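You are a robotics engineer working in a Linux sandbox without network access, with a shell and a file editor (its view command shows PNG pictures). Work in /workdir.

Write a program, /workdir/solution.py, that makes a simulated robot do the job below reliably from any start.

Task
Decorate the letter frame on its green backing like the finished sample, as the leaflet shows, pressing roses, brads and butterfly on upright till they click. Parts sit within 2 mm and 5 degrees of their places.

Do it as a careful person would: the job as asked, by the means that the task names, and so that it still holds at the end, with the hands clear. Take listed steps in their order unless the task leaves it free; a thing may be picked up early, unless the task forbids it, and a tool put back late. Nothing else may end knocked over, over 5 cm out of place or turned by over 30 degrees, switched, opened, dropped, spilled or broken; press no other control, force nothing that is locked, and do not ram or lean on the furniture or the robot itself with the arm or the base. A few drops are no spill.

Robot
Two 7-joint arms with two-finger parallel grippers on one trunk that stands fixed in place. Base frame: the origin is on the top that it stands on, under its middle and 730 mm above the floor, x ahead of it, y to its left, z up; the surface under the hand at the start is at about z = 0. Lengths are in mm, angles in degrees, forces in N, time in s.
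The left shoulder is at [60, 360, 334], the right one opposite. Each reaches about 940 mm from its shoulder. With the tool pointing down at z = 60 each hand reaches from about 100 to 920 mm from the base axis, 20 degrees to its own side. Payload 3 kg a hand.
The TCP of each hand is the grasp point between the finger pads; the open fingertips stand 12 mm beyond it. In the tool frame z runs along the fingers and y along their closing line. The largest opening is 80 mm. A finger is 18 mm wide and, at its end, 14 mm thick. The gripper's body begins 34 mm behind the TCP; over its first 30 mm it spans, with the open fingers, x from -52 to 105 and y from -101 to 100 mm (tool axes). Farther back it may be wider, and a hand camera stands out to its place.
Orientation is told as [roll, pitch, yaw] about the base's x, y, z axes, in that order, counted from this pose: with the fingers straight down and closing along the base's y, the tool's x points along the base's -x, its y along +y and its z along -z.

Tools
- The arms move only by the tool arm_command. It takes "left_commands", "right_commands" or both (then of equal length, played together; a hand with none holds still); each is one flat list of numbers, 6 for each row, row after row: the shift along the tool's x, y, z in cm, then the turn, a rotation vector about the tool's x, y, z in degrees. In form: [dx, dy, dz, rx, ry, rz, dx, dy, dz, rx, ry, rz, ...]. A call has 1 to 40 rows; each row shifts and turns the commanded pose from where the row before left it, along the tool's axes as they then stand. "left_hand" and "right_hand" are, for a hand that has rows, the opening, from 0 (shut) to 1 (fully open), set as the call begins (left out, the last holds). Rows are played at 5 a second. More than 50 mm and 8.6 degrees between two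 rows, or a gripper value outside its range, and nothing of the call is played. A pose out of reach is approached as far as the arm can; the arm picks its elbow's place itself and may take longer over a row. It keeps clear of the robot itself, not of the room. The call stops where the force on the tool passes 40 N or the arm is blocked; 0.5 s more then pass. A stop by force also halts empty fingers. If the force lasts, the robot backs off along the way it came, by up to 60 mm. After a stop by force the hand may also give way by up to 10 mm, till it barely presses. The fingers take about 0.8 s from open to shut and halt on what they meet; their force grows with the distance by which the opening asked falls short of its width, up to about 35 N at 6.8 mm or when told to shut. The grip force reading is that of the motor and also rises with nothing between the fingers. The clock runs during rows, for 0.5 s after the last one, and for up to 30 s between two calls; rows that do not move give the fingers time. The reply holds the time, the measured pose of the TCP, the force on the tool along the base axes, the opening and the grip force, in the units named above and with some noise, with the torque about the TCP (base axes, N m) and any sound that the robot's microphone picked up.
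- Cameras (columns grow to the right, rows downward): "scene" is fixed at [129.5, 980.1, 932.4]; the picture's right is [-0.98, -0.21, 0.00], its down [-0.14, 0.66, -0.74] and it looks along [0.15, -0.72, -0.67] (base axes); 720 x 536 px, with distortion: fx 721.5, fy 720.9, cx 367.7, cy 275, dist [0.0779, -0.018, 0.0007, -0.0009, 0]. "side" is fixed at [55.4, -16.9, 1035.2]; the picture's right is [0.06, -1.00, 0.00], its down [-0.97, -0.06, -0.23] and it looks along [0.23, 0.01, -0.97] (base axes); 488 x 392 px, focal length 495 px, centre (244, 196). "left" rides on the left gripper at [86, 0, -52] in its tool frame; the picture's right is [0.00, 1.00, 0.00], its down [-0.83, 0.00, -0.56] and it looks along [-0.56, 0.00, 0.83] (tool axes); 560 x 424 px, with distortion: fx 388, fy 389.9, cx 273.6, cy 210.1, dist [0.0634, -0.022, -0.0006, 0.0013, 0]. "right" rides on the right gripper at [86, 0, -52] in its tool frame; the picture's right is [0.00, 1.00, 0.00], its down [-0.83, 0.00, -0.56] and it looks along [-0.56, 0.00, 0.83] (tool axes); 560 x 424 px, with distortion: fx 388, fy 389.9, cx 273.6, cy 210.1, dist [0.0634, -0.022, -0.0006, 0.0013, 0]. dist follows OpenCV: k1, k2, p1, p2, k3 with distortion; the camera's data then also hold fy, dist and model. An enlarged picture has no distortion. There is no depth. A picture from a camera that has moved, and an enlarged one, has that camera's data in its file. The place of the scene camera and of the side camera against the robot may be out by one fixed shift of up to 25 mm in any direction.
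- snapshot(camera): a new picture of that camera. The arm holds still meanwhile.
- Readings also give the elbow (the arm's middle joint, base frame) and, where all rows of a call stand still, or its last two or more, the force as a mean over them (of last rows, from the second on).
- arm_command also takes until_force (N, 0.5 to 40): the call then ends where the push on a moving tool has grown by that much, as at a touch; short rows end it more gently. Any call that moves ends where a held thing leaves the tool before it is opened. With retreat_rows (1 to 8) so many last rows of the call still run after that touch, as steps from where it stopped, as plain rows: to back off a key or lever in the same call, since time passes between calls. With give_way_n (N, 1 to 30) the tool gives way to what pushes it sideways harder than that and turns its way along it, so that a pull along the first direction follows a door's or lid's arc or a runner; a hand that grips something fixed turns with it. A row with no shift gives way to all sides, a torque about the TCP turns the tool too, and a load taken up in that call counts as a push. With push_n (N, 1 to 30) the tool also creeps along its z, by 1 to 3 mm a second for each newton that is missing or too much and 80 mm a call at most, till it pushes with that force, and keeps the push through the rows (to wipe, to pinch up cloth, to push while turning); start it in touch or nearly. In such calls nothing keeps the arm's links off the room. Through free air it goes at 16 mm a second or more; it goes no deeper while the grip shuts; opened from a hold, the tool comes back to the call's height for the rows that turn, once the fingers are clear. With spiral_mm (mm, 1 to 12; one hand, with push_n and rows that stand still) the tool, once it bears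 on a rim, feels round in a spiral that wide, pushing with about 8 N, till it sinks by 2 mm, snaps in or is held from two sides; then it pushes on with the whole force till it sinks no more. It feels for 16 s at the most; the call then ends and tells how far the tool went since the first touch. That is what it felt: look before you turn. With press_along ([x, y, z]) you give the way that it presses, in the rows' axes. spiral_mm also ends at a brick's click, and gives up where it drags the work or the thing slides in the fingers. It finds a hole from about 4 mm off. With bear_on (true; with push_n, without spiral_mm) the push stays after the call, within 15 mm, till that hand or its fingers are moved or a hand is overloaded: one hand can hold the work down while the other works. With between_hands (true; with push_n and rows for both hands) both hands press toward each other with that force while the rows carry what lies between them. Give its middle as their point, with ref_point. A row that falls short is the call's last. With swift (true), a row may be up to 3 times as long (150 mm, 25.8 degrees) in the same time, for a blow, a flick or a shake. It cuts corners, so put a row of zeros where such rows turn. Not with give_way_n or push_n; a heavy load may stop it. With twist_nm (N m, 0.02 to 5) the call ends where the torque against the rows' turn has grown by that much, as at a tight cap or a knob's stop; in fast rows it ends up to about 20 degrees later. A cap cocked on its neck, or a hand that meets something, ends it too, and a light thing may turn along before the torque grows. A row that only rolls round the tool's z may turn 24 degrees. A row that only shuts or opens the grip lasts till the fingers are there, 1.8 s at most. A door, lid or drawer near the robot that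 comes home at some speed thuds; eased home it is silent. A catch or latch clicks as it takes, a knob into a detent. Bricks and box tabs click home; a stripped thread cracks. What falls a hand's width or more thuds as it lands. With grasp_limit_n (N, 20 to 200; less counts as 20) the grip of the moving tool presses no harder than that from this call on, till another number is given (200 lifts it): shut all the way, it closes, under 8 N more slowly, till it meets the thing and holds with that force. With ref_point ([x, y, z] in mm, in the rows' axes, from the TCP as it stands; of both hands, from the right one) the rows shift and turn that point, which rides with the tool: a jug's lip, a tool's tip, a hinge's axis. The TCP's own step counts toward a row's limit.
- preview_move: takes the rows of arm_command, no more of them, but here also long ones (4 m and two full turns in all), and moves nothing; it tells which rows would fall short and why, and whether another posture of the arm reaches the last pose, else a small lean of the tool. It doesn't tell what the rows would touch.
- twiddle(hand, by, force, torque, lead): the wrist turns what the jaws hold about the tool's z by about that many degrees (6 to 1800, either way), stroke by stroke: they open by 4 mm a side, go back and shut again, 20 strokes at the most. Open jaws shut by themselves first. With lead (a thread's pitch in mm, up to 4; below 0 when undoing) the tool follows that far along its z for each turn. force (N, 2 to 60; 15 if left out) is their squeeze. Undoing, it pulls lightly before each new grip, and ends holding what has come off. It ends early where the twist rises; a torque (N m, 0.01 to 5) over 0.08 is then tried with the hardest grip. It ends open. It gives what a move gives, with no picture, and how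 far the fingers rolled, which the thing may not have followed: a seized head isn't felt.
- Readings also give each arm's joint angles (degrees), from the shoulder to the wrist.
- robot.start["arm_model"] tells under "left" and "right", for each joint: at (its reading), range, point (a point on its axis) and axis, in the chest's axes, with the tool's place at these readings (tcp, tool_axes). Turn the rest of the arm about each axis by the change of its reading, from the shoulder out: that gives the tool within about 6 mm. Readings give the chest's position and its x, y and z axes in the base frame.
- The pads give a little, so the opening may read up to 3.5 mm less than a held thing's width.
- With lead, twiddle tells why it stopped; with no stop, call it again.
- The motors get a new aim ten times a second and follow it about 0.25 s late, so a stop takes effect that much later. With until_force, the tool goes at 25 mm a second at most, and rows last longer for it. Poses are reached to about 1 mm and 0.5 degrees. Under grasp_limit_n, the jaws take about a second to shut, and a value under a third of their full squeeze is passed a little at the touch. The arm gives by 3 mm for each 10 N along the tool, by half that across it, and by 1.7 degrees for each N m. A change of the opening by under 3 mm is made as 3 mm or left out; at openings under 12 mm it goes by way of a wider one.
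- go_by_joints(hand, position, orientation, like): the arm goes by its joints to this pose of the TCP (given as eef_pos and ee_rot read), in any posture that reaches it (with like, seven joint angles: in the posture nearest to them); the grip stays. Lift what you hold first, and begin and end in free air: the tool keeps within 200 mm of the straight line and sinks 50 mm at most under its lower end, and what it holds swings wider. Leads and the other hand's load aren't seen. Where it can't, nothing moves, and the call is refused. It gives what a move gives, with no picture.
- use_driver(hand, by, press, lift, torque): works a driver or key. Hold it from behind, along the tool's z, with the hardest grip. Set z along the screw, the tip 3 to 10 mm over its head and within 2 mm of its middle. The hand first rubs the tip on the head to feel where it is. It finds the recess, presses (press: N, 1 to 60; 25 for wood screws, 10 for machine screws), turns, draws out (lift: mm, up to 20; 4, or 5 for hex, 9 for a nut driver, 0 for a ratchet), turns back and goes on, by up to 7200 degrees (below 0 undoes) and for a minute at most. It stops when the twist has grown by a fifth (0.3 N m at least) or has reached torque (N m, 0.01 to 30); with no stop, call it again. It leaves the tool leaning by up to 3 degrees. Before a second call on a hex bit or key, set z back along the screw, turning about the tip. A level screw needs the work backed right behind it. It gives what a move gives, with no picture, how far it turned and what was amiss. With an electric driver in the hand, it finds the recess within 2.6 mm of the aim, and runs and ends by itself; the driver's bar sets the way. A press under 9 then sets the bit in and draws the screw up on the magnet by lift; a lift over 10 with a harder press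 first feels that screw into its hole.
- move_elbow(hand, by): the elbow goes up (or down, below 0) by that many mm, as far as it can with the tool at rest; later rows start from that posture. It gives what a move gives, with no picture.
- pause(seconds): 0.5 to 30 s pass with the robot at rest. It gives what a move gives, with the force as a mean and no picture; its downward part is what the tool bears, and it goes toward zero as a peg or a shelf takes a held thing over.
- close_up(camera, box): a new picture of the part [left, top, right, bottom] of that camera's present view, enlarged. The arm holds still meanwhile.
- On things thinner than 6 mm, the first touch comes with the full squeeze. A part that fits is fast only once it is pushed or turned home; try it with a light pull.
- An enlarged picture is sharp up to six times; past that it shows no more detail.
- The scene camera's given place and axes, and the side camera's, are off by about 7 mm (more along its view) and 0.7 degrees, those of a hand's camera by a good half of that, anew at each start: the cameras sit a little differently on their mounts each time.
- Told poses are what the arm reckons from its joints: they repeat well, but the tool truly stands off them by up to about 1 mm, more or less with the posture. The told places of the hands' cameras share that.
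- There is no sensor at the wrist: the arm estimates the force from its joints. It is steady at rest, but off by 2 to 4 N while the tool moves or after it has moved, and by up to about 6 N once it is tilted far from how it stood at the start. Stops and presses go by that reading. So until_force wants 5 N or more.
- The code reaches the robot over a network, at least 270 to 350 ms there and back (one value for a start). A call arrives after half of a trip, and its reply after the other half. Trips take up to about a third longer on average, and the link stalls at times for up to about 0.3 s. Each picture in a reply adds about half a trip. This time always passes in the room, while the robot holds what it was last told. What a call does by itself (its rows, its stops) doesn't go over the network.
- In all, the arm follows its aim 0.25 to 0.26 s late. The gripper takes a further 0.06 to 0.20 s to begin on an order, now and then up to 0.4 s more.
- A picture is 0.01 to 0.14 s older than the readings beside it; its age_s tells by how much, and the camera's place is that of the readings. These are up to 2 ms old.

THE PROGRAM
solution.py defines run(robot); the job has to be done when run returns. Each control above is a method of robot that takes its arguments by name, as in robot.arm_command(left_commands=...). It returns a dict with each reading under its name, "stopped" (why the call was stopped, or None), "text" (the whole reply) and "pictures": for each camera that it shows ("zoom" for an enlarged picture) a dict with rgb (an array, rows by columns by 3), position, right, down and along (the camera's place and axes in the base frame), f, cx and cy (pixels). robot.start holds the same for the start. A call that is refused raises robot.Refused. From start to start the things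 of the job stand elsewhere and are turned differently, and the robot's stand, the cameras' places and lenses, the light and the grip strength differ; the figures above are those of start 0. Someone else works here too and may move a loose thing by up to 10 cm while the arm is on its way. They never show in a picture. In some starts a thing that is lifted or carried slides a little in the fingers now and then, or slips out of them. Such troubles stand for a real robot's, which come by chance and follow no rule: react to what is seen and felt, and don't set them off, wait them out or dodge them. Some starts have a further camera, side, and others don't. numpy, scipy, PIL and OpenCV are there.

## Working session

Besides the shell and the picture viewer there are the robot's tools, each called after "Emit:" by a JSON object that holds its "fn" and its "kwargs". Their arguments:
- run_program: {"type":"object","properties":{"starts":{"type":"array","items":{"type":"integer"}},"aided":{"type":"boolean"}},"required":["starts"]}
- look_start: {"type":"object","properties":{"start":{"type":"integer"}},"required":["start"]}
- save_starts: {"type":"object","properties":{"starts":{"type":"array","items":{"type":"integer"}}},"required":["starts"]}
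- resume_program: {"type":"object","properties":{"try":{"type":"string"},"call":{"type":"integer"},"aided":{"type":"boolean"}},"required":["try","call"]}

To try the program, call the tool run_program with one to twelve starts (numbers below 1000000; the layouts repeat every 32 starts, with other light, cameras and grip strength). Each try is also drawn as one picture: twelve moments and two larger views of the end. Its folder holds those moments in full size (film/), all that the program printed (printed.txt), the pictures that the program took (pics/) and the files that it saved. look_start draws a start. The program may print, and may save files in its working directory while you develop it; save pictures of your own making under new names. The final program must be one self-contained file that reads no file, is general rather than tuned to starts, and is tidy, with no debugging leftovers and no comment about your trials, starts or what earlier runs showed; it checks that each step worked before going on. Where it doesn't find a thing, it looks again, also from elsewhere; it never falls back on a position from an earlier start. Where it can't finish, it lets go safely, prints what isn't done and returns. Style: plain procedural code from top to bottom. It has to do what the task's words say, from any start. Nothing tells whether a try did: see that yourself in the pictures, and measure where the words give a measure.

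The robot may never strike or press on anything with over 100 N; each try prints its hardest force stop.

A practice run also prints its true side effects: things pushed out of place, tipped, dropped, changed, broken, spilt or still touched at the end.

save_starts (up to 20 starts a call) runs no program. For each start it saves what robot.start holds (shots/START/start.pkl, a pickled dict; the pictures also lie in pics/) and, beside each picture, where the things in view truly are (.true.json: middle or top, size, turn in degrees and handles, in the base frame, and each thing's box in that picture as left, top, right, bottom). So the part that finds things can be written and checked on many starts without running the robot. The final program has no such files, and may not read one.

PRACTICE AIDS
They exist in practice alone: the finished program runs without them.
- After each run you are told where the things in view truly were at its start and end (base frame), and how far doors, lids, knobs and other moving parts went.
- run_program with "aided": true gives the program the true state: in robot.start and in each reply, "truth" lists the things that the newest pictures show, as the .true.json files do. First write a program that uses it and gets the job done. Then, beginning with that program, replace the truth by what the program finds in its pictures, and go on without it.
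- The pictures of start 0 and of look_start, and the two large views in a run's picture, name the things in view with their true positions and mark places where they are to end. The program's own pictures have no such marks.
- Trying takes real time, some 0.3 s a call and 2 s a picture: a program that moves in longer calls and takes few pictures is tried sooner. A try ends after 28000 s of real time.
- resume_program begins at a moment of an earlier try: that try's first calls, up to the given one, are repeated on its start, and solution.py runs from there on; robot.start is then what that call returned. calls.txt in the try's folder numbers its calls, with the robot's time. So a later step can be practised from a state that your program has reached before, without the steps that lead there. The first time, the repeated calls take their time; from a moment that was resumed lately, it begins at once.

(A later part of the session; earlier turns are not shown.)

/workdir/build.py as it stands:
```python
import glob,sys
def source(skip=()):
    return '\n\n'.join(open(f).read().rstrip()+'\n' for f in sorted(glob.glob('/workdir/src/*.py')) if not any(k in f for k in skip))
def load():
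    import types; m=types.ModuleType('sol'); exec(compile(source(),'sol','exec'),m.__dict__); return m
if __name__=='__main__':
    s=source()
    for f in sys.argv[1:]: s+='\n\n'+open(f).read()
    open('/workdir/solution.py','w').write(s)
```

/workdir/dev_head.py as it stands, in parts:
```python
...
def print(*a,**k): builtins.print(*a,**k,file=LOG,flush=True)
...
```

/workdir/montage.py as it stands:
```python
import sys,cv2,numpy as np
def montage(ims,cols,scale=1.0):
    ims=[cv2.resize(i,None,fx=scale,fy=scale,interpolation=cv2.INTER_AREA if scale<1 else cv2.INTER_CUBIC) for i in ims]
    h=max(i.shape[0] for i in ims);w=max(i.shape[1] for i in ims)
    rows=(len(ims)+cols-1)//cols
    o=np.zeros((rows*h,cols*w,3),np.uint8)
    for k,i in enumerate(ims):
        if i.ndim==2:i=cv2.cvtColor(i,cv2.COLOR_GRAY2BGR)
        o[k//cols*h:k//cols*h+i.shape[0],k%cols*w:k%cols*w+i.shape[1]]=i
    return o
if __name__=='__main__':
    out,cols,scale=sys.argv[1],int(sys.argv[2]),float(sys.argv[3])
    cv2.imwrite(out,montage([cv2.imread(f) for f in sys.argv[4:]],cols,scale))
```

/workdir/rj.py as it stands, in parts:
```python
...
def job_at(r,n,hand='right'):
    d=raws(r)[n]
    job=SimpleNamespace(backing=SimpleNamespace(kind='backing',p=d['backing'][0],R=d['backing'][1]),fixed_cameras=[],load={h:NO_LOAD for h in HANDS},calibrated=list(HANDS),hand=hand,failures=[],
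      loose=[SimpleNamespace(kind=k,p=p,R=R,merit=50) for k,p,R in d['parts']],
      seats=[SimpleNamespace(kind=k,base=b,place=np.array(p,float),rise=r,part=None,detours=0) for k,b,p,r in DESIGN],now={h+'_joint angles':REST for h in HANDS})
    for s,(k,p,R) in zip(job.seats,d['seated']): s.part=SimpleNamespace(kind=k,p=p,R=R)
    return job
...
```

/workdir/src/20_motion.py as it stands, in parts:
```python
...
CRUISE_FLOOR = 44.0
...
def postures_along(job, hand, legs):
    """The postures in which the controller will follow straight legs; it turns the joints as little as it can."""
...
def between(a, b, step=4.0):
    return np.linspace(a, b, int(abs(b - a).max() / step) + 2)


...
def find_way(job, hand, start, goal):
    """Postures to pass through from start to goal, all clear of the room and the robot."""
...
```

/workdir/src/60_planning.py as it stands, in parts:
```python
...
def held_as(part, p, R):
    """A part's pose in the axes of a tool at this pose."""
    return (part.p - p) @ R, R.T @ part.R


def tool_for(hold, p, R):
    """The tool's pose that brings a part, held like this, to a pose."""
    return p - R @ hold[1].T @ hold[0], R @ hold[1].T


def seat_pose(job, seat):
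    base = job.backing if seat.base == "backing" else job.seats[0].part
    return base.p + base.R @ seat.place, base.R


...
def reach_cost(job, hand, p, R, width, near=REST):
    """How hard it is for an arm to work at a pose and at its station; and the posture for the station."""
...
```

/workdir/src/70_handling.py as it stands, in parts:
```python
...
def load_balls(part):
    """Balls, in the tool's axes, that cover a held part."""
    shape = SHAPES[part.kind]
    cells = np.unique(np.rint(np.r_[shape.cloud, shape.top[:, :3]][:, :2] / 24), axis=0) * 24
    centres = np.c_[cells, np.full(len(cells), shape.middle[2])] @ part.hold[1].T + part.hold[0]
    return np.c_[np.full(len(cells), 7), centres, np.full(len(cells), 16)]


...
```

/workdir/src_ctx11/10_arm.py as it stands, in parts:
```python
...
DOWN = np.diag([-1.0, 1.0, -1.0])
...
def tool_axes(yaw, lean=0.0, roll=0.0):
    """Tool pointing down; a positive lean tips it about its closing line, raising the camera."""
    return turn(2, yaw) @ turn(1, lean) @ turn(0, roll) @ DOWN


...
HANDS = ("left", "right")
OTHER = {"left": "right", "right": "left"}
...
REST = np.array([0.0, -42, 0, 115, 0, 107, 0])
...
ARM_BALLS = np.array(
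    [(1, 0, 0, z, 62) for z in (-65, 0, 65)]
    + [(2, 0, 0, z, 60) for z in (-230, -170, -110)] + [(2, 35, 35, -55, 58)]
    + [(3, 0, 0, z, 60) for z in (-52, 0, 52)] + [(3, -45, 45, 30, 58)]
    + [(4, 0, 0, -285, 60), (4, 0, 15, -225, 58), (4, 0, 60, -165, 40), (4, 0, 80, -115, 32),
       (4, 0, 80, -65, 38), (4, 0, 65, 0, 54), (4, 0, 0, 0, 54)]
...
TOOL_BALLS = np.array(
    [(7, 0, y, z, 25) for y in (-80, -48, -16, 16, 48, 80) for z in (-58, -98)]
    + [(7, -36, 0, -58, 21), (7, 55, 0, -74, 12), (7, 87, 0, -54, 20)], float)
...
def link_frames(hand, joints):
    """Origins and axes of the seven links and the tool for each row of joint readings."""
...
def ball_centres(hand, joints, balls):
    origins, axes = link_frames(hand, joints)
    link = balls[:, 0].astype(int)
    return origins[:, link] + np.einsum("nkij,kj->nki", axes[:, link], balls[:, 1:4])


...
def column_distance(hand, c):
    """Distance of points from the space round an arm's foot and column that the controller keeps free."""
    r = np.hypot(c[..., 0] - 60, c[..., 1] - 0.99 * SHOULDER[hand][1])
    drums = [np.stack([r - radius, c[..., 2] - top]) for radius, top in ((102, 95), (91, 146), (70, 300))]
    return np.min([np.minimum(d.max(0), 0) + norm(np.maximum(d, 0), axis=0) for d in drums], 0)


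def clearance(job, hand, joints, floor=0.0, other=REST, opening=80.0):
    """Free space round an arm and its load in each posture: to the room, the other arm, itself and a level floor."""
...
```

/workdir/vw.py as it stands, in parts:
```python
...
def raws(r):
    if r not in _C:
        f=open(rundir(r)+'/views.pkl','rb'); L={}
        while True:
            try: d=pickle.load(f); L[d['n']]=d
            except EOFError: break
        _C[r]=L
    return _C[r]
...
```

```bash
cd /workdir && cp -r src src_ctx12 && grep -n -E "Setback|leant|REFUSED|DRIFT" runs/033_start129/log.txt | cut -c1-260; cat ctx.sh; cat t17.py; cat rj.py
```

```text
38:REFUSED go_by_joints it found no way there; nothing moved {'hand': 'right', 'position': [333.14230484985103, -224.83166274954348, 127.80751451100832], 'orientation': [0.0, 0.0, 50.0], 'like': [-91.96678994790837, 43.373721801823706, 100.37345158543172, 167.
87:DRIFT right [20.0,7.0,14.0,162.0,-9.0,12.0,43.0] [28.0,17.0,4.0,159.0,-20.0,4.0,51.0] [30.0,17.0,3.0,159.0,-15.0,4.0,48.0] gaps [126.0,128.0]
111:Setback: the curled swirl has slipped out of the fingers
163:DRIFT right [32.0,5.0,17.0,142.0,-4.0,37.0,-8.0] [33.0,16.0,14.0,145.0,-11.0,24.0,-3.0] [38.0,16.0,9.0,145.0,-9.0,24.0,-5.0] gaps [111.0,103.0]
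200:REFUSED go_by_joints it found no way there; nothing moved {'hand': 'right', 'position': [373.9279016474709, -371.4858327119396, 158.08619367081053], 'orientation': [-0.4461546802033409, 0.48807863798594014, -177.62576212582812], 'like': [-122.2913550391522
206:DRIFT right [-34.0,-25.0,40.0,170.0,32.0,33.0,-206.0] [-52.0,4.0,49.0,168.0,-6.0,8.0,-180.0] [-52.0,4.0,45.0,167.0,-17.0,10.0,-172.0] gaps [117.0,117.0]
247:Setback: the butterfly has slipped out of the fingers
264:DRIFT left [39.0,18.0,14.0,144.0,-7.0,20.0,110.0] [44.0,25.0,8.0,142.0,-15.0,14.0,116.0] [58.0,25.0,-2.0,142.0,4.0,13.0,103.0] gaps [92.0,57.0]
297:REFUSED go_by_joints it found no way there; nothing moved {'hand': 'left', 'position': [235.20823669487126, -408.1343561182252, 154.47591984657876], 'orientation': [-0.22506048087906125, 0.025768196713230447, 168.16635584678878], 'like': [53.37374890051006
299:DRIFT left [45.0,56.0,40.0,71.0,-36.0,65.0,-60.0] [57.0,67.0,44.0,51.0,-41.0,75.0,-101.0] [46.0,81.0,79.0,52.0,-77.0,87.0,-87.0] gaps [39.0,105.0]
300:Setback: the arm was stopped on its way
304:REFUSED go_by_joints it found no way there; nothing moved {'hand': 'left', 'position': [237.24091502014397, -404.05881669732446, 154.49368666768558], 'orientation': [-0.1972241951740161, -0.11144003987798552, 132.1665982565381], 'like': [52.708532730565175
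306:DRIFT left [46.0,72.0,60.0,56.0,-54.0,83.0,-118.0] [50.0,73.0,61.0,52.0,-58.0,80.0,-133.0] [49.0,72.0,60.0,53.0,-56.0,81.0,-128.0] gaps [71.0,78.0]
307:Setback: the arm was stopped on its way
310:REFUSED go_by_joints it found no way there; nothing moved {'hand': 'left', 'position': [250.14349052498528, -398.28474009614547, 154.53127721580515], 'orientation': [-0.0940549886835398, -0.20608229873684616, 96.16657560559155], 'like': [50.15078852575845,
316:REFUSED go_by_joints it found no way there; nothing moved {'hand': 'left', 'position': [234.1324813630274, -407.5104787033551, 150.14304012700916], 'orientation': [-0.831110802771848, -0.24417695134362027, 168.05421503466778], 'like': [53.45994782275448, 7
317:  [277] t523.4 arm l [238.3,-399.9,152.4] [0.4,-0.2,95.1] F[0.9,-1.2,0.1] o79.6/0.1   the left forearm leant on something, up to 17 N stops so far: 1 stopped in row 2 (right hand): the arm was blocked (upper arm on the other arm); the commanded pose is now
318:Setback: the arm was stopped on its way
320:  [278] t526.9 go_ l [443.0,-173.5,305.8] [-23.9,13.6,171.6] F[0.7,-1.9,-0.1] o79.6/0.0 [28,35,45,82,-46,91,-107]  the left forearm leant on something, up to 4 N stops so far: 1 
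411:Setback: there is no free way for the arm
813:DRIFT right [-8.0,-1.0,-11.0,151.0,1.0,30.0,21.0] [-8.0,13.0,-8.0,152.0,7.0,15.0,17.0] [-4.0,13.0,-11.0,152.0,10.0,15.0,15.0] gaps [100.0,99.0]
823:REFUSED go_by_joints it found no way there; nothing moved {'hand': 'right', 'position': [379.36037632250276, -276.28448351652185, 178.63935244772946], 'orientation': [0.03795305890388042, 0.038272625531581304, -134.8640967918986], 'like': [-100.85376764306
#!/bin/bash
# ctx.sh run line before after
sed -n "$(($2-$3)),$(($2+${4:-0}))p" /workdir/runs/*$1/log.txt | grep -v '^ident.*None' | sed 's/hardest press[^:]*: [0-9]* N//;s/stops so far: [0-9]*\(, the hardest at [0-9]* N\)\?//;s/; the commanded pose is now the measured one//;s/\.0\([],]\)/\1/g;s/(the readings are from after the stop)//;s/head pan, tilt: \[[^]]*\]//;s/{.*}//;s/stopped in row [0-9]* ([a-z ]*): the force on the tool changed.*/TOUCH/;s/  */ /g' | cut -c1-${W:-170}; echo --
from rj import *
import time
def show(job,part,seat):
    t=time.time(); p=best_plan(job,part,seat); showplan(p)
    pts=SHAPES[part.kind].walls@part.R.T+part.p
    print('   roll %.1f'%np.degrees(np.arcsin(p.R[2,1])),'pinch',np.round(pinch(pts,p.p[None],p.R),2).ravel(),'gap %.1f'%ground_gap(job,p.p,p.R,p.width,p.width+9),'t %.1f'%(time.time()-t)); return p
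if __name__=='__main__':
  job=job_at('032_start129',57); part=[p for p in job_at('032_start129',56).loose if p.kind=='curled swirl'][0]; job.loose=[p for p in job.loose if p.kind!='curled swirl']+[part]
  for z in (6.2,5.2,4.7):
    part.p[2]=z; show(job,part,job.seats[1])
  job=job_at('032_start143',58); part=[p for p in job.loose if p.kind=='curled swirl'][0]
  show(job,part,job.seats[1])
  for z in (5.1,4.6,4.1):
    part.p=np.array([170.9,-282.3,z]); show(job,part,job.seats[1])
  job=job_at('032_start130',110); part=max([p for p in job.loose if p.kind=='collar'],key=lambda p:tilt_of(p.R)); show(job,part,job.seats[6])
from vw import *
def job_at(r,n,hand='right'):
    d=raws(r)[n]
    job=SimpleNamespace(backing=SimpleNamespace(kind='backing',p=d['backing'][0],R=d['backing'][1]),fixed_cameras=[],load={h:NO_LOAD for h in HANDS},calibrated=list(HANDS),hand=hand,failures=[],
      loose=[SimpleNamespace(kind=k,p=p,R=R,merit=50) for k,p,R in d['parts']],
      seats=[SimpleNamespace(kind=k,base=b,place=np.array(p,float),rise=r,part=None,detours=0) for k,b,p,r in DESIGN],now={h+'_joint angles':REST for h in HANDS})
    for s,(k,p,R) in zip(job.seats,d['seated']): s.part=SimpleNamespace(kind=k,p=p,R=R)
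    return job
def lean_of(R): return np.degrees(np.arctan2(R[2,0],-R[2,2]))
def showplan(p): print(p.hand,p.p.round(1),'yaw',round(heading(-p.R[:,0])),'lean',round(lean_of(p.R)),'w',round(p.width,1),'cost',round(p.cost,1),'direct' if p.turns is not None else 'STAGE')
```

```bash
cd /workdir && cat src/30_pictures*; grep -c . runs/033_start*/log.txt; grep -h REFUSED runs/03[0-3]*/log.txt | cut -c1-150 | sed 's/[0-9.]\+/N/g' | sort | uniq -c | sort -rn | head -20
```

```text
# ---------------------------------------------------------------- pictures

CAMERA_PLACE = np.array([86.0, 0.0, -52.0])
CAMERA_AXES = np.array([[0, 1, 0], [-1, 0, 0], [0, 0, 1]]) @ turn(1, 34.26)
FINGER_BLOCKS = [(-0.3, 15.5, -10, 13), (8, 22, -22, -6), (13, 29, -40, -16)]


def view_of(picture, fix, cast, tcp, opening):
    """A picture with its camera's corrected place, the slopes of its colours and what the fingers hide."""
    R = twist(twist_of(np.array([picture[k] for k in ("right", "down", "along")], float).T @ CAMERA_AXES))
    view = SimpleNamespace(rgb=picture["rgb"], f=picture["f"], centre=np.array([picture["cx"], picture["cy"]]),
                           tool=(tcp, R), opening=opening, cast=cast, directions=None)
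    view.tones = cv2.GaussianBlur(np.log(view.rgb.astype(np.float32) + 20), (0, 0), 0.9)
    view.slopes = [cv2.Sobel(view.tones, -1, dx, 1 - dx, scale=1 / 8) for dx in (1, 0)]
    view.grain = 0.008 + 1.5 * np.median(norm(view.slopes[0], axis=2))
    correct(view, fix)
    view.hidden = np.zeros(view.rgb.shape[:2], np.uint8)
    for side in (-1, 1):
        for inner, outer, back, front in FINGER_BLOCKS:
            block = [(x, side * (opening / 2 + y), z) for x in (-10, 10) for y in (inner, outer) for z in (back, front)]
            cv2.fillConvexPoly(view.hidden, cv2.convexHull(project(view, block @ R.T + tcp).astype(np.int32)), 1)
    return view


def correct(view, fix):
    """Applies a camera's mounting error: a shift and a turn, both in its own axes."""
    p, R = view.tool
    view.position = p + R @ (CAMERA_PLACE + fix[:3] @ CAMERA_AXES)
    view.axes = twist(fix[3:]).T @ CAMERA_AXES @ R.T


def project(view, points):
    q = (points - view.position) @ view.axes.T
    return q[..., :2] / np.maximum(q[..., 2:], 1) * view.f + view.centre


def on_level(view, pixels, z):
    """Where the rays through these pixels meet a level plane."""
    rays = (pixels - view.centre) / view.f @ view.axes[:2] + view.axes[2]
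    return view.position + rays * (z - view.position[2]) / rays[..., 2:]


def sample(image, pixels):
    """The image's values at a table of pixel places; zero outside it."""
    return cv2.remap(image, pixels.astype(np.float32), None, cv2.INTER_LINEAR)


def in_picture(view, pixels, margin=2):
    return ((pixels > margin) & (pixels < np.array(view.rgb.shape[1::-1]) - 1 - margin)).all(-1)


def photograph(job, hand, point=None, size=None):
    """A picture by a hand's camera: its whole view, or enlarged to show so many mm round a point."""
    box = np.array([0.0, 0, 560, 420])
    if point is not None:
        p, R = pose(job, hand)
        q = CAMERA_AXES @ (R.T @ (point - p) - CAMERA_PLACE)
        lens, fix = job.lens[hand], job.fix[hand]
        q = twist(fix[3:]).T @ (q - fix[:3])
        half = np.clip(size / 2 * lens["f"] / q[2], 35, 210) * np.array([4 / 3, 1])
        middle = np.clip(q[:2] / q[2] * lens["f"] + [lens["cx"], lens["cy"]], half, [560, 424] - half)
        box = np.clip(np.r_[middle - half, middle + half], 0, [560, 424, 560, 424])
    picture = job.robot.close_up(camera=hand, box=box.tolist())["pictures"]["zoom"]
    return view_of(picture, job.fix[hand], job.cast[hand], pose(job, hand)[0], opening_now(job, hand))


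def viewpoint(point, yaw, lean, slant, distance):
    """The tool's pose from which its camera sees a point from that far, slanted that much from the vertical."""
    R = tool_axes(yaw, lean)
    return point + distance * turn(2, yaw) @ turn(1, -slant) @ UP - R @ CAMERA_PLACE, R


def stand_to_see(job, hands, point, stances, yaws=range(0, 360, 30)):
    """Takes a camera to the handiest of these stances (lean, slant, distance; the first is liked best)."""
    choices = []
    for hand in hands:
        for rank, stance in enumerate(stances):
            for yaw in yaws:
                p, R = viewpoint(point, yaw, *stance)
                if min(room_distance(job, p), column_distance(hand, p)) > 15:
                    J, cost = best_posture(job, hand, p, R, joints_now(job, hand), CRUISE_FLOOR)
                    choices.append((cost + 1.5 * rank, hand, yaw, J, p, R))
            if choices and min(c[0] for c in choices) < 1.5 * rank + 2.5:
                break
    for cost, hand, yaw, J, p, R in sorted(choices, key=lambda c: c[0])[:6]:
        if cost < 20:
            try:
                go_to(job, hand, p, R, J)
                return hand, yaw
            except Setback as trouble:
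                print(f"Trying another viewpoint: {trouble}")
    raise Setback("no viewpoint can be reached")
runs/033_start129/log.txt:919
runs/033_start130/log.txt:929
runs/033_start139/log.txt:902
runs/033_start143/log.txt:352
runs/033_start151/log.txt:911
runs/033_start156/log.txt:779
runs/033_start159/log.txt:991
runs/033_start164/log.txt:755
runs/033_start168/log.txt:988
runs/033_start169/log.txt:722
runs/033_start170/log.txt:731
runs/033_start172/log.txt:909
      9 REFUSED go_by_joints it found no way there; nothing moved {'hand': 'right', 'position': [N, -N, N], 
      8 REFUSED go_by_joints it found no way there; nothing moved {'hand': 'right', 'position': [N, -N, N],
      4 REFUSED go_by_joints it found no way there; nothing moved {'hand': 'left', 'position': [N, -N, N], 'o
      4 REFUSED go_by_joints it found no way there; nothing moved {'hand': 'left', 'position': [N, -N, N], '
      4 REFUSED go_by_joints it found no way there; nothing moved {'hand': 'left', 'position': [N, -N, N], 
      3 REFUSED go_by_joints it found no way there; nothing moved {'hand': 'right', 'position': [N, -N, N], '
      2 REFUSED go_by_joints it found no way there; nothing moved {'hand': 'left', 'position': [N, N, N], 'or
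      2 REFUSED go_by_joints it found no way there; nothing moved {'hand': 'left', 'position': [N, N, N], '
      1 REFUSED go_by_joints it found no way there; nothing moved {'hand': 'right', 'position': [N, N, N], '
      1 REFUSED go_by_joints it found no way there; nothing moved {'hand': 'right', 'position': [N, -N, N], 'or
      1 REFUSED go_by_joints it found no way there; nothing moved {'hand': 'right', 'position': [N, -N, N], 'o
      1 REFUSED go_by_joints it found no way there; nothing moved {'hand': 'left', 'position': [N, N, N], 'o
      1 REFUSED go_by_joints it found no way there; nothing moved {'hand': 'left', 'position': [N, -N, N], 'or
```

```bash
cd /workdir && W=330 ./ctx.sh 033_start129 310 18 22
```

```text
measure [93, 94] butterfly [431.4,-205.3,23.1] yaw -90.1 tilt 1.2 s0.78 moved [0.57,-0.25,-0.08] [0.1,-0.5,-0.2]
inspect butterfly [431.3,-205.3,22.9] yaw -90.1 tilt 1.0 s0.77 [0.7,1.4,0.4] clicked
SEAT butterfly [0,81,8] t 496.8 real 984 cpu 95 call 262 OK [0,0,0] yaw -0.4 tilt 0.0 [0,0,0.4] s0.77 
plan collar left [250,-410.7,24.7] yaw 168 lean 0 w 48.9 cost 6.9 direct
 [263] t500.2 go_ l [308.8,-348.5,154.2] [0.3,0.3,-146.7] F[-0.6,-2,0.9] o49.6/0.0 [45,56,40,71,-36,65,-60] 
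REFUSED go_by_joints it found no way there; nothing moved 
 [265] t503.8 arm l [244.1,-401.8,157.3] [0.1,0.3,175.6] F[0.3,-1.4,0] o49.6/0.1 left hand out of reach, approached as far as the arm can: row 7 (row 7: the arm would meet the other arm; short by 4.0 mm and 3.0 degrees) 
DRIFT left [45,56,40,71,-36,65,-60] [57,67,44,51,-41,75,-101] [46,81,79,52,-77,87,-87] gaps [39,105]
Setback: the arm was stopped on its way
 [266] t505.6 arm l [244.5,-401.8,157.5] [0.1,0.4,175.7] F[0.9,-1.3,-0.1] o57.6/0.1 
plan collar left [247.6,-414.8,24.7] yaw 132 lean 0 w 48.9 cost 8.0 direct
 [267] t508.0 go_ l [261.7,-371.4,143.2] [-3.1,-4.8,149.8] F[0.2,-0.5,-0.2] o57.6/0.0 [46,72,60,56,-54,83,-118] 
REFUSED go_by_joints it found no way there; nothing moved 
 [269] t509.9 arm l [244.8,-392,148] [-1,-2.4,138.6] F[0.5,-0.9,0] o57.6/0.1 left hand out of reach, approached as far as the arm can: row 3 (row 3: the arm would meet the other arm; short by 5.0 mm and 2.0 degrees) 
DRIFT left [46,72,60,56,-54,83,-118] [50,73,61,52,-58,80,-133] [49,72,60,53,-56,81,-128] gaps [71,78]
Setback: the arm was stopped on its way
 [270] t511.6 arm l [245.1,-392,148.2] [-1,-2.4,138.7] F[0.5,-0.8,-0.1] o65.6/0.2 
plan collar left [251.9,-412.9,24.7] yaw 96 lean 0 w 48.9 cost 11.8 direct
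REFUSED go_by_joints it found no way there; nothing moved 
 [272] t515.7 arm l [250.6,-398.3,155.1] [-0.1,0.1,96.1] F[0.1,-1,0.1] o65.6/0.0 
 [273] t516.8 arm l [250.5,-398.2,155] [-0.1,0.1,96.1] F[0.2,-1.1,0.1] o65.6/0.0 
 [274] t518.9 arm l [250.5,-398.2,154.9] [-0.1,0.1,96.1] F[0.2,-1,0.1] o79.6/0.0 
ident 95 1 [249,-413,6] collar [248.3,-410.9,6.3] yaw 4.7 tilt 0.9 m167 s0.95 o0.01
plan collar left [248.9,-408.7,20.3] yaw 168 lean 0 w 48.9 cost 17.5 direct
REFUSED go_by_joints it found no way there; nothing moved 
 [277] t523.4 arm l [238.3,-399.9,152.4] [0.4,-0.2,95.1] F[0.9,-1.2,0.1] o79.6/0.1 the left forearm leant on something, up to 17 N stopped in row 2 (right hand): the arm was blocked (upper arm on the other arm) STOP
Setback: the arm was stopped on its way
plan collar right [252.8,-409.6,22.8] yaw -11 lean 52 w 48.9 cost 19.2 STAGE
 [278] t526.9 go_ l [443,-173.5,305.8] [-23.9,13.6,171.6] F[0.7,-1.9,-0.1] o79.6/0.0 [28,35,45,82,-46,91,-107] the left forearm leant on something, up to 4 N 
 [279] t529.5 go_ l [490.6,225.4,445.5] [2,31.2,-73.5] F[-0.1,-0.6,0.3] o79.6/0.0 [9,-8,18,111,-21,97,-47] 
 [280] t531.7 go_ l [340.7,359.8,607.9] [0.1,-0.1,0] F[1.1,-2.6,0.2] o79.6/0.1 [0,-42,0,115,-0,107,0] 
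 [281] t534.2 go_ r [318,-424.4,127.6] [1.3,52.4,-10.8] F[2,-1.4,-1.1] o16.8/0.0 [-5,10,-8,144,0,78,-2] 
 [282] t535.3 arm r [318.1,-424.5,127.8] [1.3,52.3,-10.8] F[1.9,-1.2,-0.8] o16.8/0.1 
 [283] t537.8 arm r [318.1,-424.5,127.7] [1.3,52.3,-10.8] F[1.8,-1.1,-0.8] o79.6/0.1 
ident 96 1 [248,-411,6] collar [249.3,-410.9,6.3] yaw 4.8 tilt 1.0 m163 s0.93 o0.02
plan collar right [254.1,-409.3,23] yaw -12 lean 53 w 48.9 cost 10.2 STAGE
 [285] t540.9 arm r [273.8,-413.1,63.2] [0.1,53.3,-11.8] F[0,-1.4,-0.2] o57.6/0.0 
measure [96, 97] collar [249,-410.8,5.9] yaw 4.8 tilt 1.3 s0.90 moved [-0.35,0.05,-0.69] [0.3,0.2,0.1]
settle collar [249.2,-410.9,6] yaw 4.8 tilt 0.0
plan collar right [253.6,-409.2,22.5] yaw -12 lean 52 w 48.9 cost 4.3 STAGE
 [287] t545.4 arm r [253.5,-409.1,23] [-0.1,52.2,-11.9] F[1.5,-0.5,1.8] o57.6/0.1 
--
```

```bash
cd /workdir && cat > t20.py <<'E'
from vw import *
import glob,ast
from rj import job_at
for f in sorted(glob.glob('runs/03[0-3]*/log.txt')):
    L=open(f).read().split('\n')
    for i,l in enumerate(L):
        if l.startswith('REFUSED go_by'):
            d=ast.literal_eval(l[l.index('{'):]); J=np.array(d['like']); h=d['hand']
            balls=np.r_[ARM_BALLS,TOOL_BALLS,[(7,0,s*46,0,13) for s in(-1,0,1)]]
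            c=ball_centres(h,J,balls)[0]; far=np.r_[ARM_BALLS,TOOL_BALLS]; o=ball_centres(OTHER[h],REST,far)[0]
            g=(norm(c[:,None]-o,axis=2)-balls[:,4:5]-far[:,4]).min()
            nxt=[x for x in L[i+1:i+4] if x.startswith('Setback')]
            print(f[5:17],i+1,h,np.round(d['position']),np.round(J),'other %.0f col %.0f own %.0f'%(g,(column_distance(OTHER[h],c)-balls[:,4]).min(),(column_distance(h,c)-balls[:,4])[balls[:,0]>=4].min()),nxt[:1])
E
python3 t20.py
```

```text
030_start101 561 left [ 229. -313.  154.] [  50.   42.   32.   90.  -24.   56. -117.] other 36 col 38 own 332 []
030_start49/ 132 right [ 276. -127.  167.] [-76.  45. 111. 166. -58.  52. -87.] other 327 col 353 own 101 []
030_start70/ 275 left [ 219. -380.  151.] [  56.   58.   35.   65.  -30.   69. -123.] other 33 col 13 own 338 ['Setback: the arm was stopped on its way']
030_start70/ 573 left [ 217. -318.  155.] [ 49.  43.  34.  90. -27.  56. -27.] other 33 col 21 own 331 []
030_start77/ 658 left [157.  46. 154.] [-40.  63.  99. 162. -73.  66. -57.] other 205 col 231 own 146 []
030_start96/ 1013 right [148.  37. 148.] [-22.  26.  93. 152. -45.  38. -33.] other 164 col 184 own 173 []
032_start129 38 right [ 333. -225.  128.] [-92.  43. 100. 167. -68.  47.  21.] other 438 col 452 own 77 []
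032_start130 276 left [ 253. -360.  155.] [ 50.  54.  37.  73. -34.  65. -39.] other 68 col 43 own 338 []
032_start131 720 left [ 213. -348.  155.] [ 56.  47.  29.  81. -22.  59. -51.] other 35 col 18 own 337 []
032_start139 152 right [ 305. -179.  167.] [-85.  56. 107. 167. -65.  62.  87.] other 387 col 413 own 92 []
032_start139 644 left [ 218. -342.  155.] [  55.   47.   30.   80.  -22.   61. -123.] other 31 col 21 own 337 []
032_start143 39 right [ 334. -225.  128.] [-92.  43. 100. 167. -68.  47.  21.] other 439 col 452 own 78 []
032_start149 507 left [344. 421. 152.] [ 52. -94. -85. 168. -85.  94.  81.] other 493 col 547 own 121 []
032_start149 523 left [338. 389. 152.] [-124.   64.  103.  167.  -68.   73.  -75.] other 497 col 552 own 126 []
032_start149 549 left [377. 390. 153.] [-119.   63.  100.  164.  -74.   67.   33.] other 502 col 556 own 137 []
032_start156 269 left [ 214. -323.  155.] [ 51.  43.  32.  90. -27.  55. -33.] other 35 col 23 own 332 []
032_start159 129 right [ 305. -180.  166.] [-85.  57. 107. 167. -66.  61.  87.] other 389 col 414 own 91 []
032_start159 1009 right [ 357. -416.  154.] [-133.   51.  106.  168.  -65.   54.    3.] other 488 col 543 own 85 []
032_start49/ 133 right [ 275. -126.  168.] [-76.  45. 112. 166. -57.  51. -87.] other 326 col 352 own 101 []
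033_start129 38 right [ 333. -225.  128.] [-92.  43. 100. 167. -68.  47.  21.] other 438 col 452 own 77 []
033_start129 200 right [ 374. -371.  158.] [-122.   51.  105.  166.  -65.   56. -141.] other 499 col 553 own 95 []
033_start129 297 left [ 235. -408.  154.] [ 53.  71.  54.  50. -52.  78. -99.] other 38 col 20 own 333 ['Setback: the arm was stopped on its way']
033_start129 304 left [ 237. -404.  154.] [  53.   69.   52.   53.  -49.   77. -135.] other 56 col 38 own 334 ['Setback: the arm was stopped on its way']
033_start129 310 left [ 250. -398.  155.] [  50.   69.   55.   54.  -52.   77. -171.] other 51 col 27 own 334 []
033_start129 316 left [ 234. -408.  150.] [ 53.  72.  56.  49. -54.  79. -99.] other 39 col 20 own 332 ['Setback: the arm was stopped on its way']
033_start129 823 right [ 379. -276.  179.] [-101.   59.  105.  162.  -66.   65. -165.] other 494 col 525 own 117 []
033_start130 299 left [ 253. -359.  155.] [ 50.  53.  37.  74. -34.  64. -39.] other 67 col 43 own 337 []
033_start130 628 left [240.  83. 153.] [-55.  53. 102. 163. -71.  61.  69.] other 260 col 285 own 145 []
033_start130 846 right [ 374. -421.  154.] [-131.   47.  105.  166.  -63.   51.   33.] other 490 col 544 own 97 []
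033_start139 135 right [ 306. -180.  167.] [-85.  58. 107. 167. -66.  63.  87.] other 387 col 413 own 91 []
033_start143 40 right [ 334. -224.  128.] [-92.  43. 100. 167. -68.  47.  21.] other 438 col 452 own 78 []
033_start156 248 left [ 217. -326.  151.] [ 49.  46.  35.  87. -28.  58. -33.] other 39 col 24 own 332 []
033_start159 130 right [ 304. -179.  166.] [-85.  57. 107. 167. -66.  62.  87.] other 388 col 414 own 91 []
033_start159 383 right [158. -51. 149.] [-47.  40. 109. 167. -72.  49. 111.] other 207 col 231 own 80 []
033_start159 390 right [158. -51. 149.] [-47.  40. 109. 167. -72.  49. 111.] other 207 col 231 own 80 ['Setback: the arm would brush against the room']
033_start159 940 right [ 357. -432.  154.] [-138.   44.  109.  168.  -60.   49.   57.] other 484 col 538 own 87 []
033_start168 45 right [ 333. -225.  128.] [-92.  43. 100. 167. -68.  47.  21.] other 438 col 452 own 76 []
033_start172 42 right [ 334. -225.  128.] [-92.  43. 100. 167. -68.  47.  21.] other 439 col 453 own 77 []
033_start172 321 right [ 328. -564.  150.] [  76.   43. -103.  162.   63.   52.  -15.] other 381 col 456 own 166 []
033_start172 724 right [ 358. -261.  171.] [-101.   57.  107.  165.  -65.   62.   33.] other 468 col 497 own 102 []
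033_start172 807 right [ 389. -373.  154.] [-115.   60.   99.  162.  -71.   64.  -75.] other 506 col 560 own 105 []
```

```bash
cd /workdir && W=200 ./ctx.sh 033_start129 411 8 6; grep -n "no free way" runs/033*/log.txt; grep -n "no settled" runs/033*/log.txt
```

```text
measure [113, 114] collar [277.3,-550.4,5.6] yaw 55.2 tilt 0.9 s0.85 moved [0.22,-0.1,-0.78] [0.2,0,-0]
plan collar right [278.5,-548.3,19.6] yaw -33 lean -1 w 48.9 cost -16.9 direct
 [348] t653.7 arm r [278.7,-548.3,19.2] [0.5,-0.9,-33.7] F[1.3,-0.8,-0.5] o57.6/0.0 
 [349] t656.2 arm r [278.8,-548.3,19.2] [0.5,-1,-33.6] F[1.3,-0.7,-0.5] o47.6/0.5 
 [350] t657.3 arm r [278.8,-548.3,19.2] [0.5,-1,-33.6] F[1.4,-0.7,-0.7] o47.6/0.5 
hold 115 collar shift [0.02,-0.04,0.57] turn [0.1,-0,-0.1] s0.74 at [0.4,-2.5,13.9] axis [-0.004,0.002,-1]
 [352] t660.4 arm r [290.7,-557.2,145.6] [0.5,-0.9,-33.6] F[0.4,0.6,1.2] o47.6/0.2 
hold 116 collar shift [0.02,-0.04,0.04] turn [0.2,0,-0.1] s0.76 at [0.5,-2.6,14] axis [-0.005,0.005,-1]
Setback: there is no free way for the arm
 [354] t662.8 arm r [290.8,-557.2,145.6] [0.5,-1,-33.6] F[0.2,0.5,1.3] o47.6/0.3 
hold 117 collar shift [1.56,0,-1.11] turn [0.3,0.8,0.3] s0.82 at [2.1,-2.6,12.9] axis [-0.018,0.009,-1]
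lay [426.2,-352.5,19.3] yaw 30 lean -1 tilt 1
 [356] t666.8 go_ r [337.2,-511,85.9] [17.7,12.8,-25.7] F[0.1,-1.3,1.2] o47.6/0.7 [55,26,-82,157,57,53,-51] 
 [357] t669.2 go_ r [490.3,-547.5,232.2] [33,-17.3,-21.3] F[1.1,1,2.3] o47.6/1.1 [35,-16,-67,146,38,36,-46] 
 [358] t671.9 go_ r [438.2,-344.9,150] [0,-0.9,30.1] F[0.8,-0.3,1.9] o47.6/0.6 [10,-8,-9,161,-2,27,-27] 
--
runs/033_start129/log.txt:411:Setback: there is no free way for the arm
runs/033_start172/log.txt:697:Setback: there is no free way for the arm
runs/033_start159/log.txt:424:Setback: there is no settled way to grip the pearl
runs/033_start168/log.txt:559:Setback: there is no settled way to grip the pearl
runs/033_start169/log.txt:327:Setback: there is no settled way to grip the collar
```

```bash
cd /workdir && W=200 ./ctx.sh 033_start129 403 12 0;  W=200 ./ctx.sh 033_start172 697 20 8; W=150 ./ctx.sh 033_start159 424 36 4 | grep -E "plan|ident|measure|Setb";  W=150 ./ctx.sh 033_start168 559 40 4 | grep -E "plan|ident|measure|Setb"; W=150 ./ctx.sh 033_start169 327 40 4 | grep -E "plan|ident|measure|Setb"
```

```text
ident 111 1 [277,-550,6] collar [277.1,-550.4,6.5] yaw 55.0 tilt 0.7 m151 s0.88 o0.04
plan collar right [274.7,-551,20.8] yaw -70 lean 0 w 48.9 cost -1.2 direct
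 [339] t638.8 arm r [274.4,-550.2,65.7] [-0.1,-0.3,-69.7] F[2.6,0.5,2.1] o57.6/0.0 
measure [111, 112] collar [277.3,-550.8,5.2] yaw 55.1 tilt 1.1 s0.83 moved [0.15,-0.55,-1.58] [-0.7,-0.5,0.1]
plan collar right [278.6,-548.5,19.3] yaw -33 lean -1 w 48.9 cost 7.3 direct
 [341] t641.8 arm r [279.8,-563.5,145] [-0.2,-0.3,-69.7] F[0.6,-1.3,2.6] o57.6/0.0 
 [342] t643.8 go_ r [290.5,-554.8,149.6] [-0.4,-0.8,-33.5] F[0.8,1,2.5] o57.6/0.1 [77,72,-98,167,79,74,-57] 
 [343] t644.9 arm r [290.6,-554.9,149.6] [-0.4,-0.8,-33.6] F[0.7,1.3,2.4] o57.6/0.1 
 [344] t647.2 arm r [290.6,-554.9,149.6] [-0.4,-0.8,-33.6] F[0.7,1.2,2.6] o79.6/0.1 
ident 113 1 [277,-551,6] collar [277.1,-550.3,6.4] yaw 55.2 tilt 0.9 m151 s0.88 o0.03
plan collar right [278.3,-548.2,20.4] yaw -33 lean -1 w 48.9 cost -10.9 direct
 [346] t649.7 arm r [278.1,-547.5,65.6] [0.5,-1,-33.6] F[1.6,-0.5,0.2] o57.6/0.0 
measure [113, 114] collar [277.3,-550.4,5.6] yaw 55.2 tilt 0.9 s0.85 moved [0.22,-0.1,-0.78] [0.2,0,-0]
--
measure [186, 187] teal rose [371.1,-144.2,21.3] yaw -89.9 tilt 1.0 s0.75 moved [-0.57,0.11,-0.55] [-0.3,0.9,-0]
inspect teal rose [371.1,-144.1,21.4] yaw -90.1 tilt 0.8 s0.75 [0.4,0.8,0.1] clicked
SEAT teal rose [-62,21,8] t 987.2 real 2065 cpu 122 call 581 OK [0,0,0] yaw -0.1 tilt 0.0 [0,0,0.1] s0.75 
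plan teal rose right [377,-454.5,24.2] yaw -66 lean 1 w 23.6 cost 8.7 direct
 [582] t990.7 go_ l [505.2,126.3,412.9] [2.2,7.2,-94.7] F[-1.3,-0.6,0.2] o28.8/0.0 [19,-10,11,118,-6,73,-64] 
 [583] t993.1 go_ l [340.5,360.1,607.9] [-0.1,0,0.2] F[0.4,0.6,0.3] o28.8/0.0 [0,-42,0,115,0,107,0] 
 [584] t995.7 go_ r [443.2,-316,232.5] [20.8,32.7,-16.9] F[0.1,-1.8,1.3] o28.1/0.1 [50,-7,-55,139,23,73,7] 
 [585] t998.4 go_ r [381.9,-470.6,154] [0.9,1.3,-65.7] F[-0.4,-0.1,-1.2] o28.1/0.1 [104,29,-114,163,47,40,13] 
 [586] t999.3 arm r [382,-470.4,153.8] [0.8,1.3,-65.6] F[-0.3,-0.1,-1.3] o28.1/0.0 
ident 188 1 [377,-454,6] teal rose [377.8,-454.5,6.3] yaw 174.3 tilt 1.1 m98 s0.92 o0.03
plan teal rose right [377.6,-454.2,24.4] yaw -66 lean -1 w 23.6 cost -0.1 direct
 [588] t1002.1 arm r [377.1,-453.7,70.1] [0.2,-1,-65.7] F[-0.2,0,0.6] o33.2/0.1 
DRIFT right [104,29,-114,163,47,40,13] [61,9,-65,165,44,12,18] [59,13,-62,164,51,14,14] gaps [111,112]
measure [188, 189] teal rose [377.6,-454.7,5.9] yaw 174.2 tilt 1.2 s0.87 moved [-0.1,-0.3,-0.56] [-0.5,0.2,-0.2]
settle teal rose [377.6,-454.4,6] yaw 174.4 tilt 0.0
plan teal rose right [377.6,-454.4,24] yaw -66 lean 0 w 23.6 cost -6.4 direct
 [590] t1005.9 arm r [376.7,-454,24.5] [0.1,0,-65.7] F[1.5,1,0.4] o33.2/0.0 
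 [591] t1008.9 arm r [376.6,-454,24.5] [0.1,0,-65.7] F[1.4,1.1,0.6] o22.7/25.5 
hold 190 teal rose shift [-0,0,0.26] turn [-0,-0.1,0] s0.80 at [-0.5,-0,18.5] axis [0.001,0.001,-1]
 [593] t1011.9 arm r [382.8,-467.3,145.1] [0.1,0.1,-65.7] F[0.4,-1.1,-0.3] o22.7/25.9 
Setback: there is no free way for the arm
 [594] t1013.9 arm r [382.8,-467.4,144.9] [0.1,0,-65.7] F[0.3,-1.1,-0.4] o22.7/25.8 
hold 191 teal rose shift [-0.09,0.04,0.12] turn [0.1,0.7,-0.7] s0.80 at [-0.5,0,18.6] axis [-0.01,0.002,-1]
lay [410.2,-506.4,25] yaw 0 lean -1 tilt 0
 [596] t1020.9 go_ r [385.1,-450,99.1] [-2.5,10.2,-55.5] F[0.5,-1.1,0] o22.7/25.1 [78,14,-89,159,36,35,12] 
 [597] t1023.3 go_ r [387.3,-456.6,89.4] [3.9,12.6,-27] F[-1,-0.7,-0.9] o22.7/25.6 [29,4,-46,158,16,32,-4] 
 [598] t1025.5 go_ r [424.3,-506.3,155.9] [0.2,-0.4,-0.2] F[1.2,-1,-0.4] o22.7/25.4 [-14,-7,-8,158,-2,29,-21] 
 [599] t1026.5 arm r [424.3,-506.1,155.7] [0.2,-0.3,-0.3] F[1.2,-1,-0.4] o22.7/25.6 
 [600] t1028.2 arm r [409,-506.1,70.5] [-0.2,-0.7,0.2] F[0.4,0.3,0.8] o22.7/26.0 
--
plan pearl right [157.2,-52,16.9] yaw 14 lean -11 w 15.8 cost 48.5 STAGE
Setback: the arm would brush against the room
plan pearl left [157.2,-52,16.9] yaw 14 lean -11 w 15.8 cost 60.4 STAGE
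ident 125 1 [161,-50,0] pearl [166.5,-50.5,8] yaw -88.9 tilt 96.3 m35 s0.96 o0.01
plan pearl left [155.5,-52.4,16.9] yaw 16 lean -11 w 15.9 cost 51.3 STAGE
ident 126 1 [159,-51,0] pearl [166.5,-50.6,8] yaw -90.0 tilt 96.3 m36 s0.97 o0.01
plan pearl left [155.4,-52.5,16.9] yaw 15 lean -11 w 15.8 cost 41.3 STAGE
measure [126, 127] pearl [166.5,-50.6,8] yaw -89.8 tilt 96.7 s0.95 moved [-0.02,0.04,0.08] [-2.6,-0.4,0.3]
plan pearl left [155.4,-52.5,16.9] yaw 16 lean -11 w 15.8 cost 35.6 STAGE
ident 128 1 [159,-51,0] pearl [166.5,-50.8,8] yaw -89.6 tilt 96.5 m36 s0.97 o0.01
plan pearl left [155.4,-52.7,16.9] yaw 15 lean -11 w 15.9 cost 26.3 STAGE
measure [128, 129] pearl [166.6,-50.5,7.5] yaw -89.0 tilt 95.4 s0.93 moved [0.1,0.29,-0.48] [-5.2,1.1,0.5]
plan pearl left [155.5,-52.6,16.9] yaw 16 lean -11 w 15.8 cost 20.7 STAGE
ident 130 1 [159,-51,0] pearl [166.8,-50.6,8] yaw -89.9 tilt 96.1 m36 s0.97 o0.01
plan pearl left [155.7,-52.5,16.9] yaw 15 lean -11 w 15.8 cost 6.2 STAGE
Setback: there is no settled way to grip the pearl
plan pearl left [156.8,-50.7,15.2] yaw 0 lean 0 w 14.0 cost 62.3 STAGE
plan pearl left [154.7,-44.7,16.1] yaw -172 lean -1 w 14 cost 4.2 direct
ident 156 1 [159,-44,0] pearl [158.4,-43.9,0] yaw 0.7 tilt 0.3 m32 s0.95 o0.01
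plan pearl left [154.4,-44.7,16] yaw -168 lean 0 w 14 cost -3.7 direct
measure [156, 157] pearl [158.5,-43.9,0.4] yaw 1.6 tilt 0.1 s0.85 moved [0.13,-0.03,0.35] [-0.1,0.1,0.9]
plan pearl left [154.3,-43.4,16] yaw 172 lean 0 w 14 cost -0.2 direct
ident 158 1 [158,-44,0] pearl [158.2,-44,0.1] yaw 1.4 tilt 0.6 m33 s0.96 o0.01
plan pearl left [154.1,-44.9,16] yaw -167 lean 1 w 14 cost -11.3 direct
measure [158, 159] pearl [158,-44.1,-0.9] yaw 3.2 tilt 0.8 s0.82 moved [-0.21,-0.04,-0.97] [0.1,-0.2,1.8]
plan pearl left [154.3,-43.4,15.9] yaw 170 lean 0 w 14 cost -8.3 direct
ident 160 1 [158,-44,0] pearl [158.2,-43.8,0] yaw -1.3 tilt 0.2 m33 s0.97 o0.01
plan pearl left [154.2,-44.5,16] yaw -170 lean 0 w 14 cost -25.9 direct
measure [160, 161] pearl [158,-43.8,-0.6] yaw -0.8 tilt 0.3 s0.82 moved [-0.13,-0.04,-0.69] [0.3,-0.1,0.5]
plan pearl left [154.4,-44.6,15.9] yaw -169 lean 0 w 14 cost -35.0 direct
ident 162 1 [158,-44,0] pearl [158.4,-43.9,0.1] yaw -1.5 tilt 0.4 m32 s0.96 o0.01
plan pearl left [154.4,-44.6,16] yaw -170 lean 0 w 14 cost -49.0 direct
measure [162, 163] pearl [158.3,-44,-0.3] yaw 0.7 tilt 0.7 s0.85 moved [-0.04,-0.11,-0.34] [0.1,-0.4,2.2]
plan pearl left [154.4,-43.4,16] yaw 171 lean 0 w 14 cost -44.4 direct
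Setback: there is no settled way to grip the pearl
plan pearl right [154.4,-43.4,16] yaw 171 lean 0 w 14 cost 5.5 direct
measure [101, 102] collar [390.7,35.7,22] yaw 126.8 tilt 0.7 s0.76 moved [0.07,-0.51,-0.76] [-2.2,-3.8,0.7]
plan collar right [194.6,24.3,24.8] yaw 16 lean 0 w 48.9 cost 3.9 direct
ident 103 1 [195,22,6] collar [193.9,20.5,6.5] yaw 32.2 tilt 0.9 m164 s0.93 o0.05
plan collar right [193,22.9,20.5] yaw 16 lean -1 w 48.9 cost -5.2 direct
ident 104 1 [194,21,6] collar [193.6,20.3,6.5] yaw 32.2 tilt 0.8 m163 s0.93 o0.05
plan collar right [192.8,22.6,20.7] yaw 16 lean -1 w 48.9 cost -15.1 direct
ident 105 1 [194,20,6] collar [193.7,20.3,6.6] yaw 32.1 tilt 0.9 m163 s0.93 o0.05
plan collar right [192.8,22.6,20.9] yaw 16 lean -1 w 48.9 cost -30.1 direct
ident 106 1 [193,20,6] collar [193.8,20.4,6.6] yaw 32.2 tilt 0.9 m163 s0.93 o0.05
plan collar right [192.8,22.7,21.2] yaw 16 lean 0 w 48.9 cost -50.0 direct
Setback: there is no settled way to grip the collar
plan collar right [192.8,22.7,21.2] yaw -164 lean 0 w 48.9 cost 2.9 direct
```

```bash
cd /workdir && cat vw.py | head -30; cat > t21.py <<'E'
from rj import *
import time
job=job_at('033_start172',190)
d=raws('033_start172')[190]
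part=min([p for p in job.loose if p.kind=='teal rose'],key=lambda p:norm(p.p[:2]-[377,-454]))
job.random=np.random.default_rng(0); job.bias={h:np.zeros(3) for h in HANDS}
def setj(J):
    o,a=link_frames('right',J); job.now['right_joint angles']=J; job.now['right_eef_pos']=o[0,7]; job.now['right_ee_rot']=Rotation.from_matrix(a[0,7]@DOWN).as_euler('xyz',degrees=True)
setj(np.array([59,13,-62,164,51,14,14.]))
R=tool_axes(-65.7)
w=postures_along(job,'right',[(np.array([376.6,-454,24.5]),R,1),(np.array([376.6,-454,49.5]),R,1),(np.array([382.8,-467.3,145.1]),R,1)])
J=w[-1]; print(J.round()); setj(J)
part.hold=held_as(part,np.array([376.6,-454,24.5]),R); job.load['right']=load_balls(part)
seat=job.seats[13]
p,Rg=tool_for(part.hold,*seat_pose(job,seat))
c,goal=reach_cost(job,'right',p,Rg,23.6,J); print(c,goal.round(),p)
print(clearance(job,'right',np.array([J,goal]),0), clearance(job,'right',between(J,goal),CRUISE_FLOOR-20).round())
o,a=link_frames('right',between(J,goal)); print(o[:,7].round())
for i in range(3):
    t=time.time()
    try: print(np.round(find_way(job,'right',J,goal)))
    except Setback as e: print(e)
    print(time.time()-t)
E
python3 t21.py
```

```text
import build,pickle,cv2,glob,numpy as np,sys
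from montage import montage
S=build.load(); globals().update({k:v for k,v in S.__dict__.items() if not k.startswith('__')})
np.set_printoptions(suppress=True,linewidth=170,precision=2)
_C={}
def rundir(r): return sorted(glob.glob(f'/workdir/runs/*{r}'))[-1]
def raws(r):
    if r not in _C:
        f=open(rundir(r)+'/views.pkl','rb'); L={}
        while True:
            try: d=pickle.load(f); L[d['n']]=d
            except EOFError: break
        _C[r]=L
    return _C[r]
def V(r,n):
    d=raws(r)[n]; A=CAMERA_AXES@d['tool'][1].T
    v=view_of(dict(rgb=cv2.imdecode(d['png'],1),f=d['f'],cx=d['centre'][0],cy=d['centre'][1],right=A[0],down=A[1],along=A[2]),d['fix'],d['cast'],d['tool'][0],d['opening']); v.n=n; v.hand=d['hand']; return v
def pic(v,parts=(),text=None):
    im=np.ascontiguousarray(v.rgb[...,::-1]).copy()
    for g in parts:
        px,n,d=expected_edges(v,SHAPES[g.kind],g.p,g.R)
        for q,r in zip(px,d): cv2.circle(im,tuple(np.round(np.clip(q,-999,999)*8).astype(int).tolist()),7,(255,255,0) if r else (255,0,0),-1,cv2.LINE_AA,3)
    cv2.putText(im,str(v.n if text is None else text),(4,20),0,.7,(255,255,255),2); return im
def desc(p): return f'{p.kind} {p.p.round(1)} yaw {heading(p.R[:,0]):.1f} tilt {tilt_of(p.R):.1f}'+(f' m{p.merit:.0f} s{p.share:.2f} o{p.off:.2f}' if hasattr(p,'share') else '')
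def P(kind,p,yaw=0,R=None): return SimpleNamespace(kind=kind,p=np.array(p,float),R=turn(2,yaw) if R is None else R)
if __name__=='__main__':
    r=sys.argv[1]; ns=[int(a) for a in sys.argv[2:]]
    cv2.imwrite('v/a.png',montage([pic(V(r,n)) for n in ns],min(3,len(ns)),1 if len(ns)<3 else .75))
[ 110.   23. -117.  165.   45.   34.   17.]
4.745187535180184 [-101.   58.  106.  165.  -66.   63.   33.] [ 345.12 -270.09   40.5 ]
[69.2  22.44] [  69.   70.   71.   67.   59.   51.   42.   33.   25.   16.    8.   -0.   -8.  -16.  -23.  -30.  -37.  -42.  -47.  -53.  -59.  -63.  -67.  -69.  -70.  -72.  -87. -102.
 -113. -101. -104. -104. -103. -105. -101. -102. -103.  -89.  -75.  -61.  -46.  -42.  -37.  -32.  -26.  -19.  -12.   -3.    6.   17.   24.   22.   22.   21.   21.   22.
   22.]
[[ 380. -451.  139.]
 [ 373. -455.  133.]
 [ 365. -459.  127.]
 [ 357. -463.  120.]
 [ 348. -467.  112.]
 [ 338. -471.  105.]
 [ 328. -474.   98.]
 [ 317. -478.   90.]
 [ 305. -481.   82.]
 [ 293. -483.   75.]
 [ 280. -485.   68.]
 [ 267. -487.   61.]
 [ 254. -488.   54.]
 [ 240. -488.   47.]
 [ 226. -488.   41.]
 [ 211. -487.   35.]
 [ 197. -484.   30.]
 [ 183. -482.   25.]
 [ 169. -478.   20.]
 [ 156. -473.   16.]
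 [ 142. -468.   12.]
 [ 130. -461.    9.]
 [ 117. -454.    6.]
 [ 106. -446.    4.]
 [  95. -438.    2.]
 [  86. -428.    1.]
 [  77. -418.   -0.]
 [  69. -408.   -1.]
 [  63. -397.   -1.]
 [  57. -385.   -1.]
 [  53. -374.   -1.]
 [  51. -362.   -0.]
 [  49. -349.    1.]
 [  49. -337.    2.]
 [  50. -325.    3.]
 [  53. -313.    5.]
 [  57. -301.    8.]
 [  63. -289.   10.]
 [  70. -278.   13.]
 [  79. -267.   16.]
 [  89. -257.   20.]
 [ 100. -248.   24.]
 [ 112. -239.   28.]
 [ 126. -232.   33.]
 [ 141. -225.   39.]
 [ 157. -220.   45.]
 [ 174. -216.   52.]
 [ 191. -214.   60.]
 [ 210. -212.   68.]
 [ 229. -213.   78.]
 [ 248. -215.   88.]
 [ 267. -219.   99.]
 [ 286. -224.  111.]
 [ 305. -232.  125.]
 [ 324. -240.  139.]
 [ 341. -251.  154.]
 [ 358. -263.  171.]]
there is no free way for the arm
0.9828901290893555
[[ -27.    1.   35.  131.  -45.   87.   31.]
 [-101.   58.  106.  165.  -66.   63.   33.]]
0.8853375911712646
there is no free way for the arm
0.9747462272644043
```

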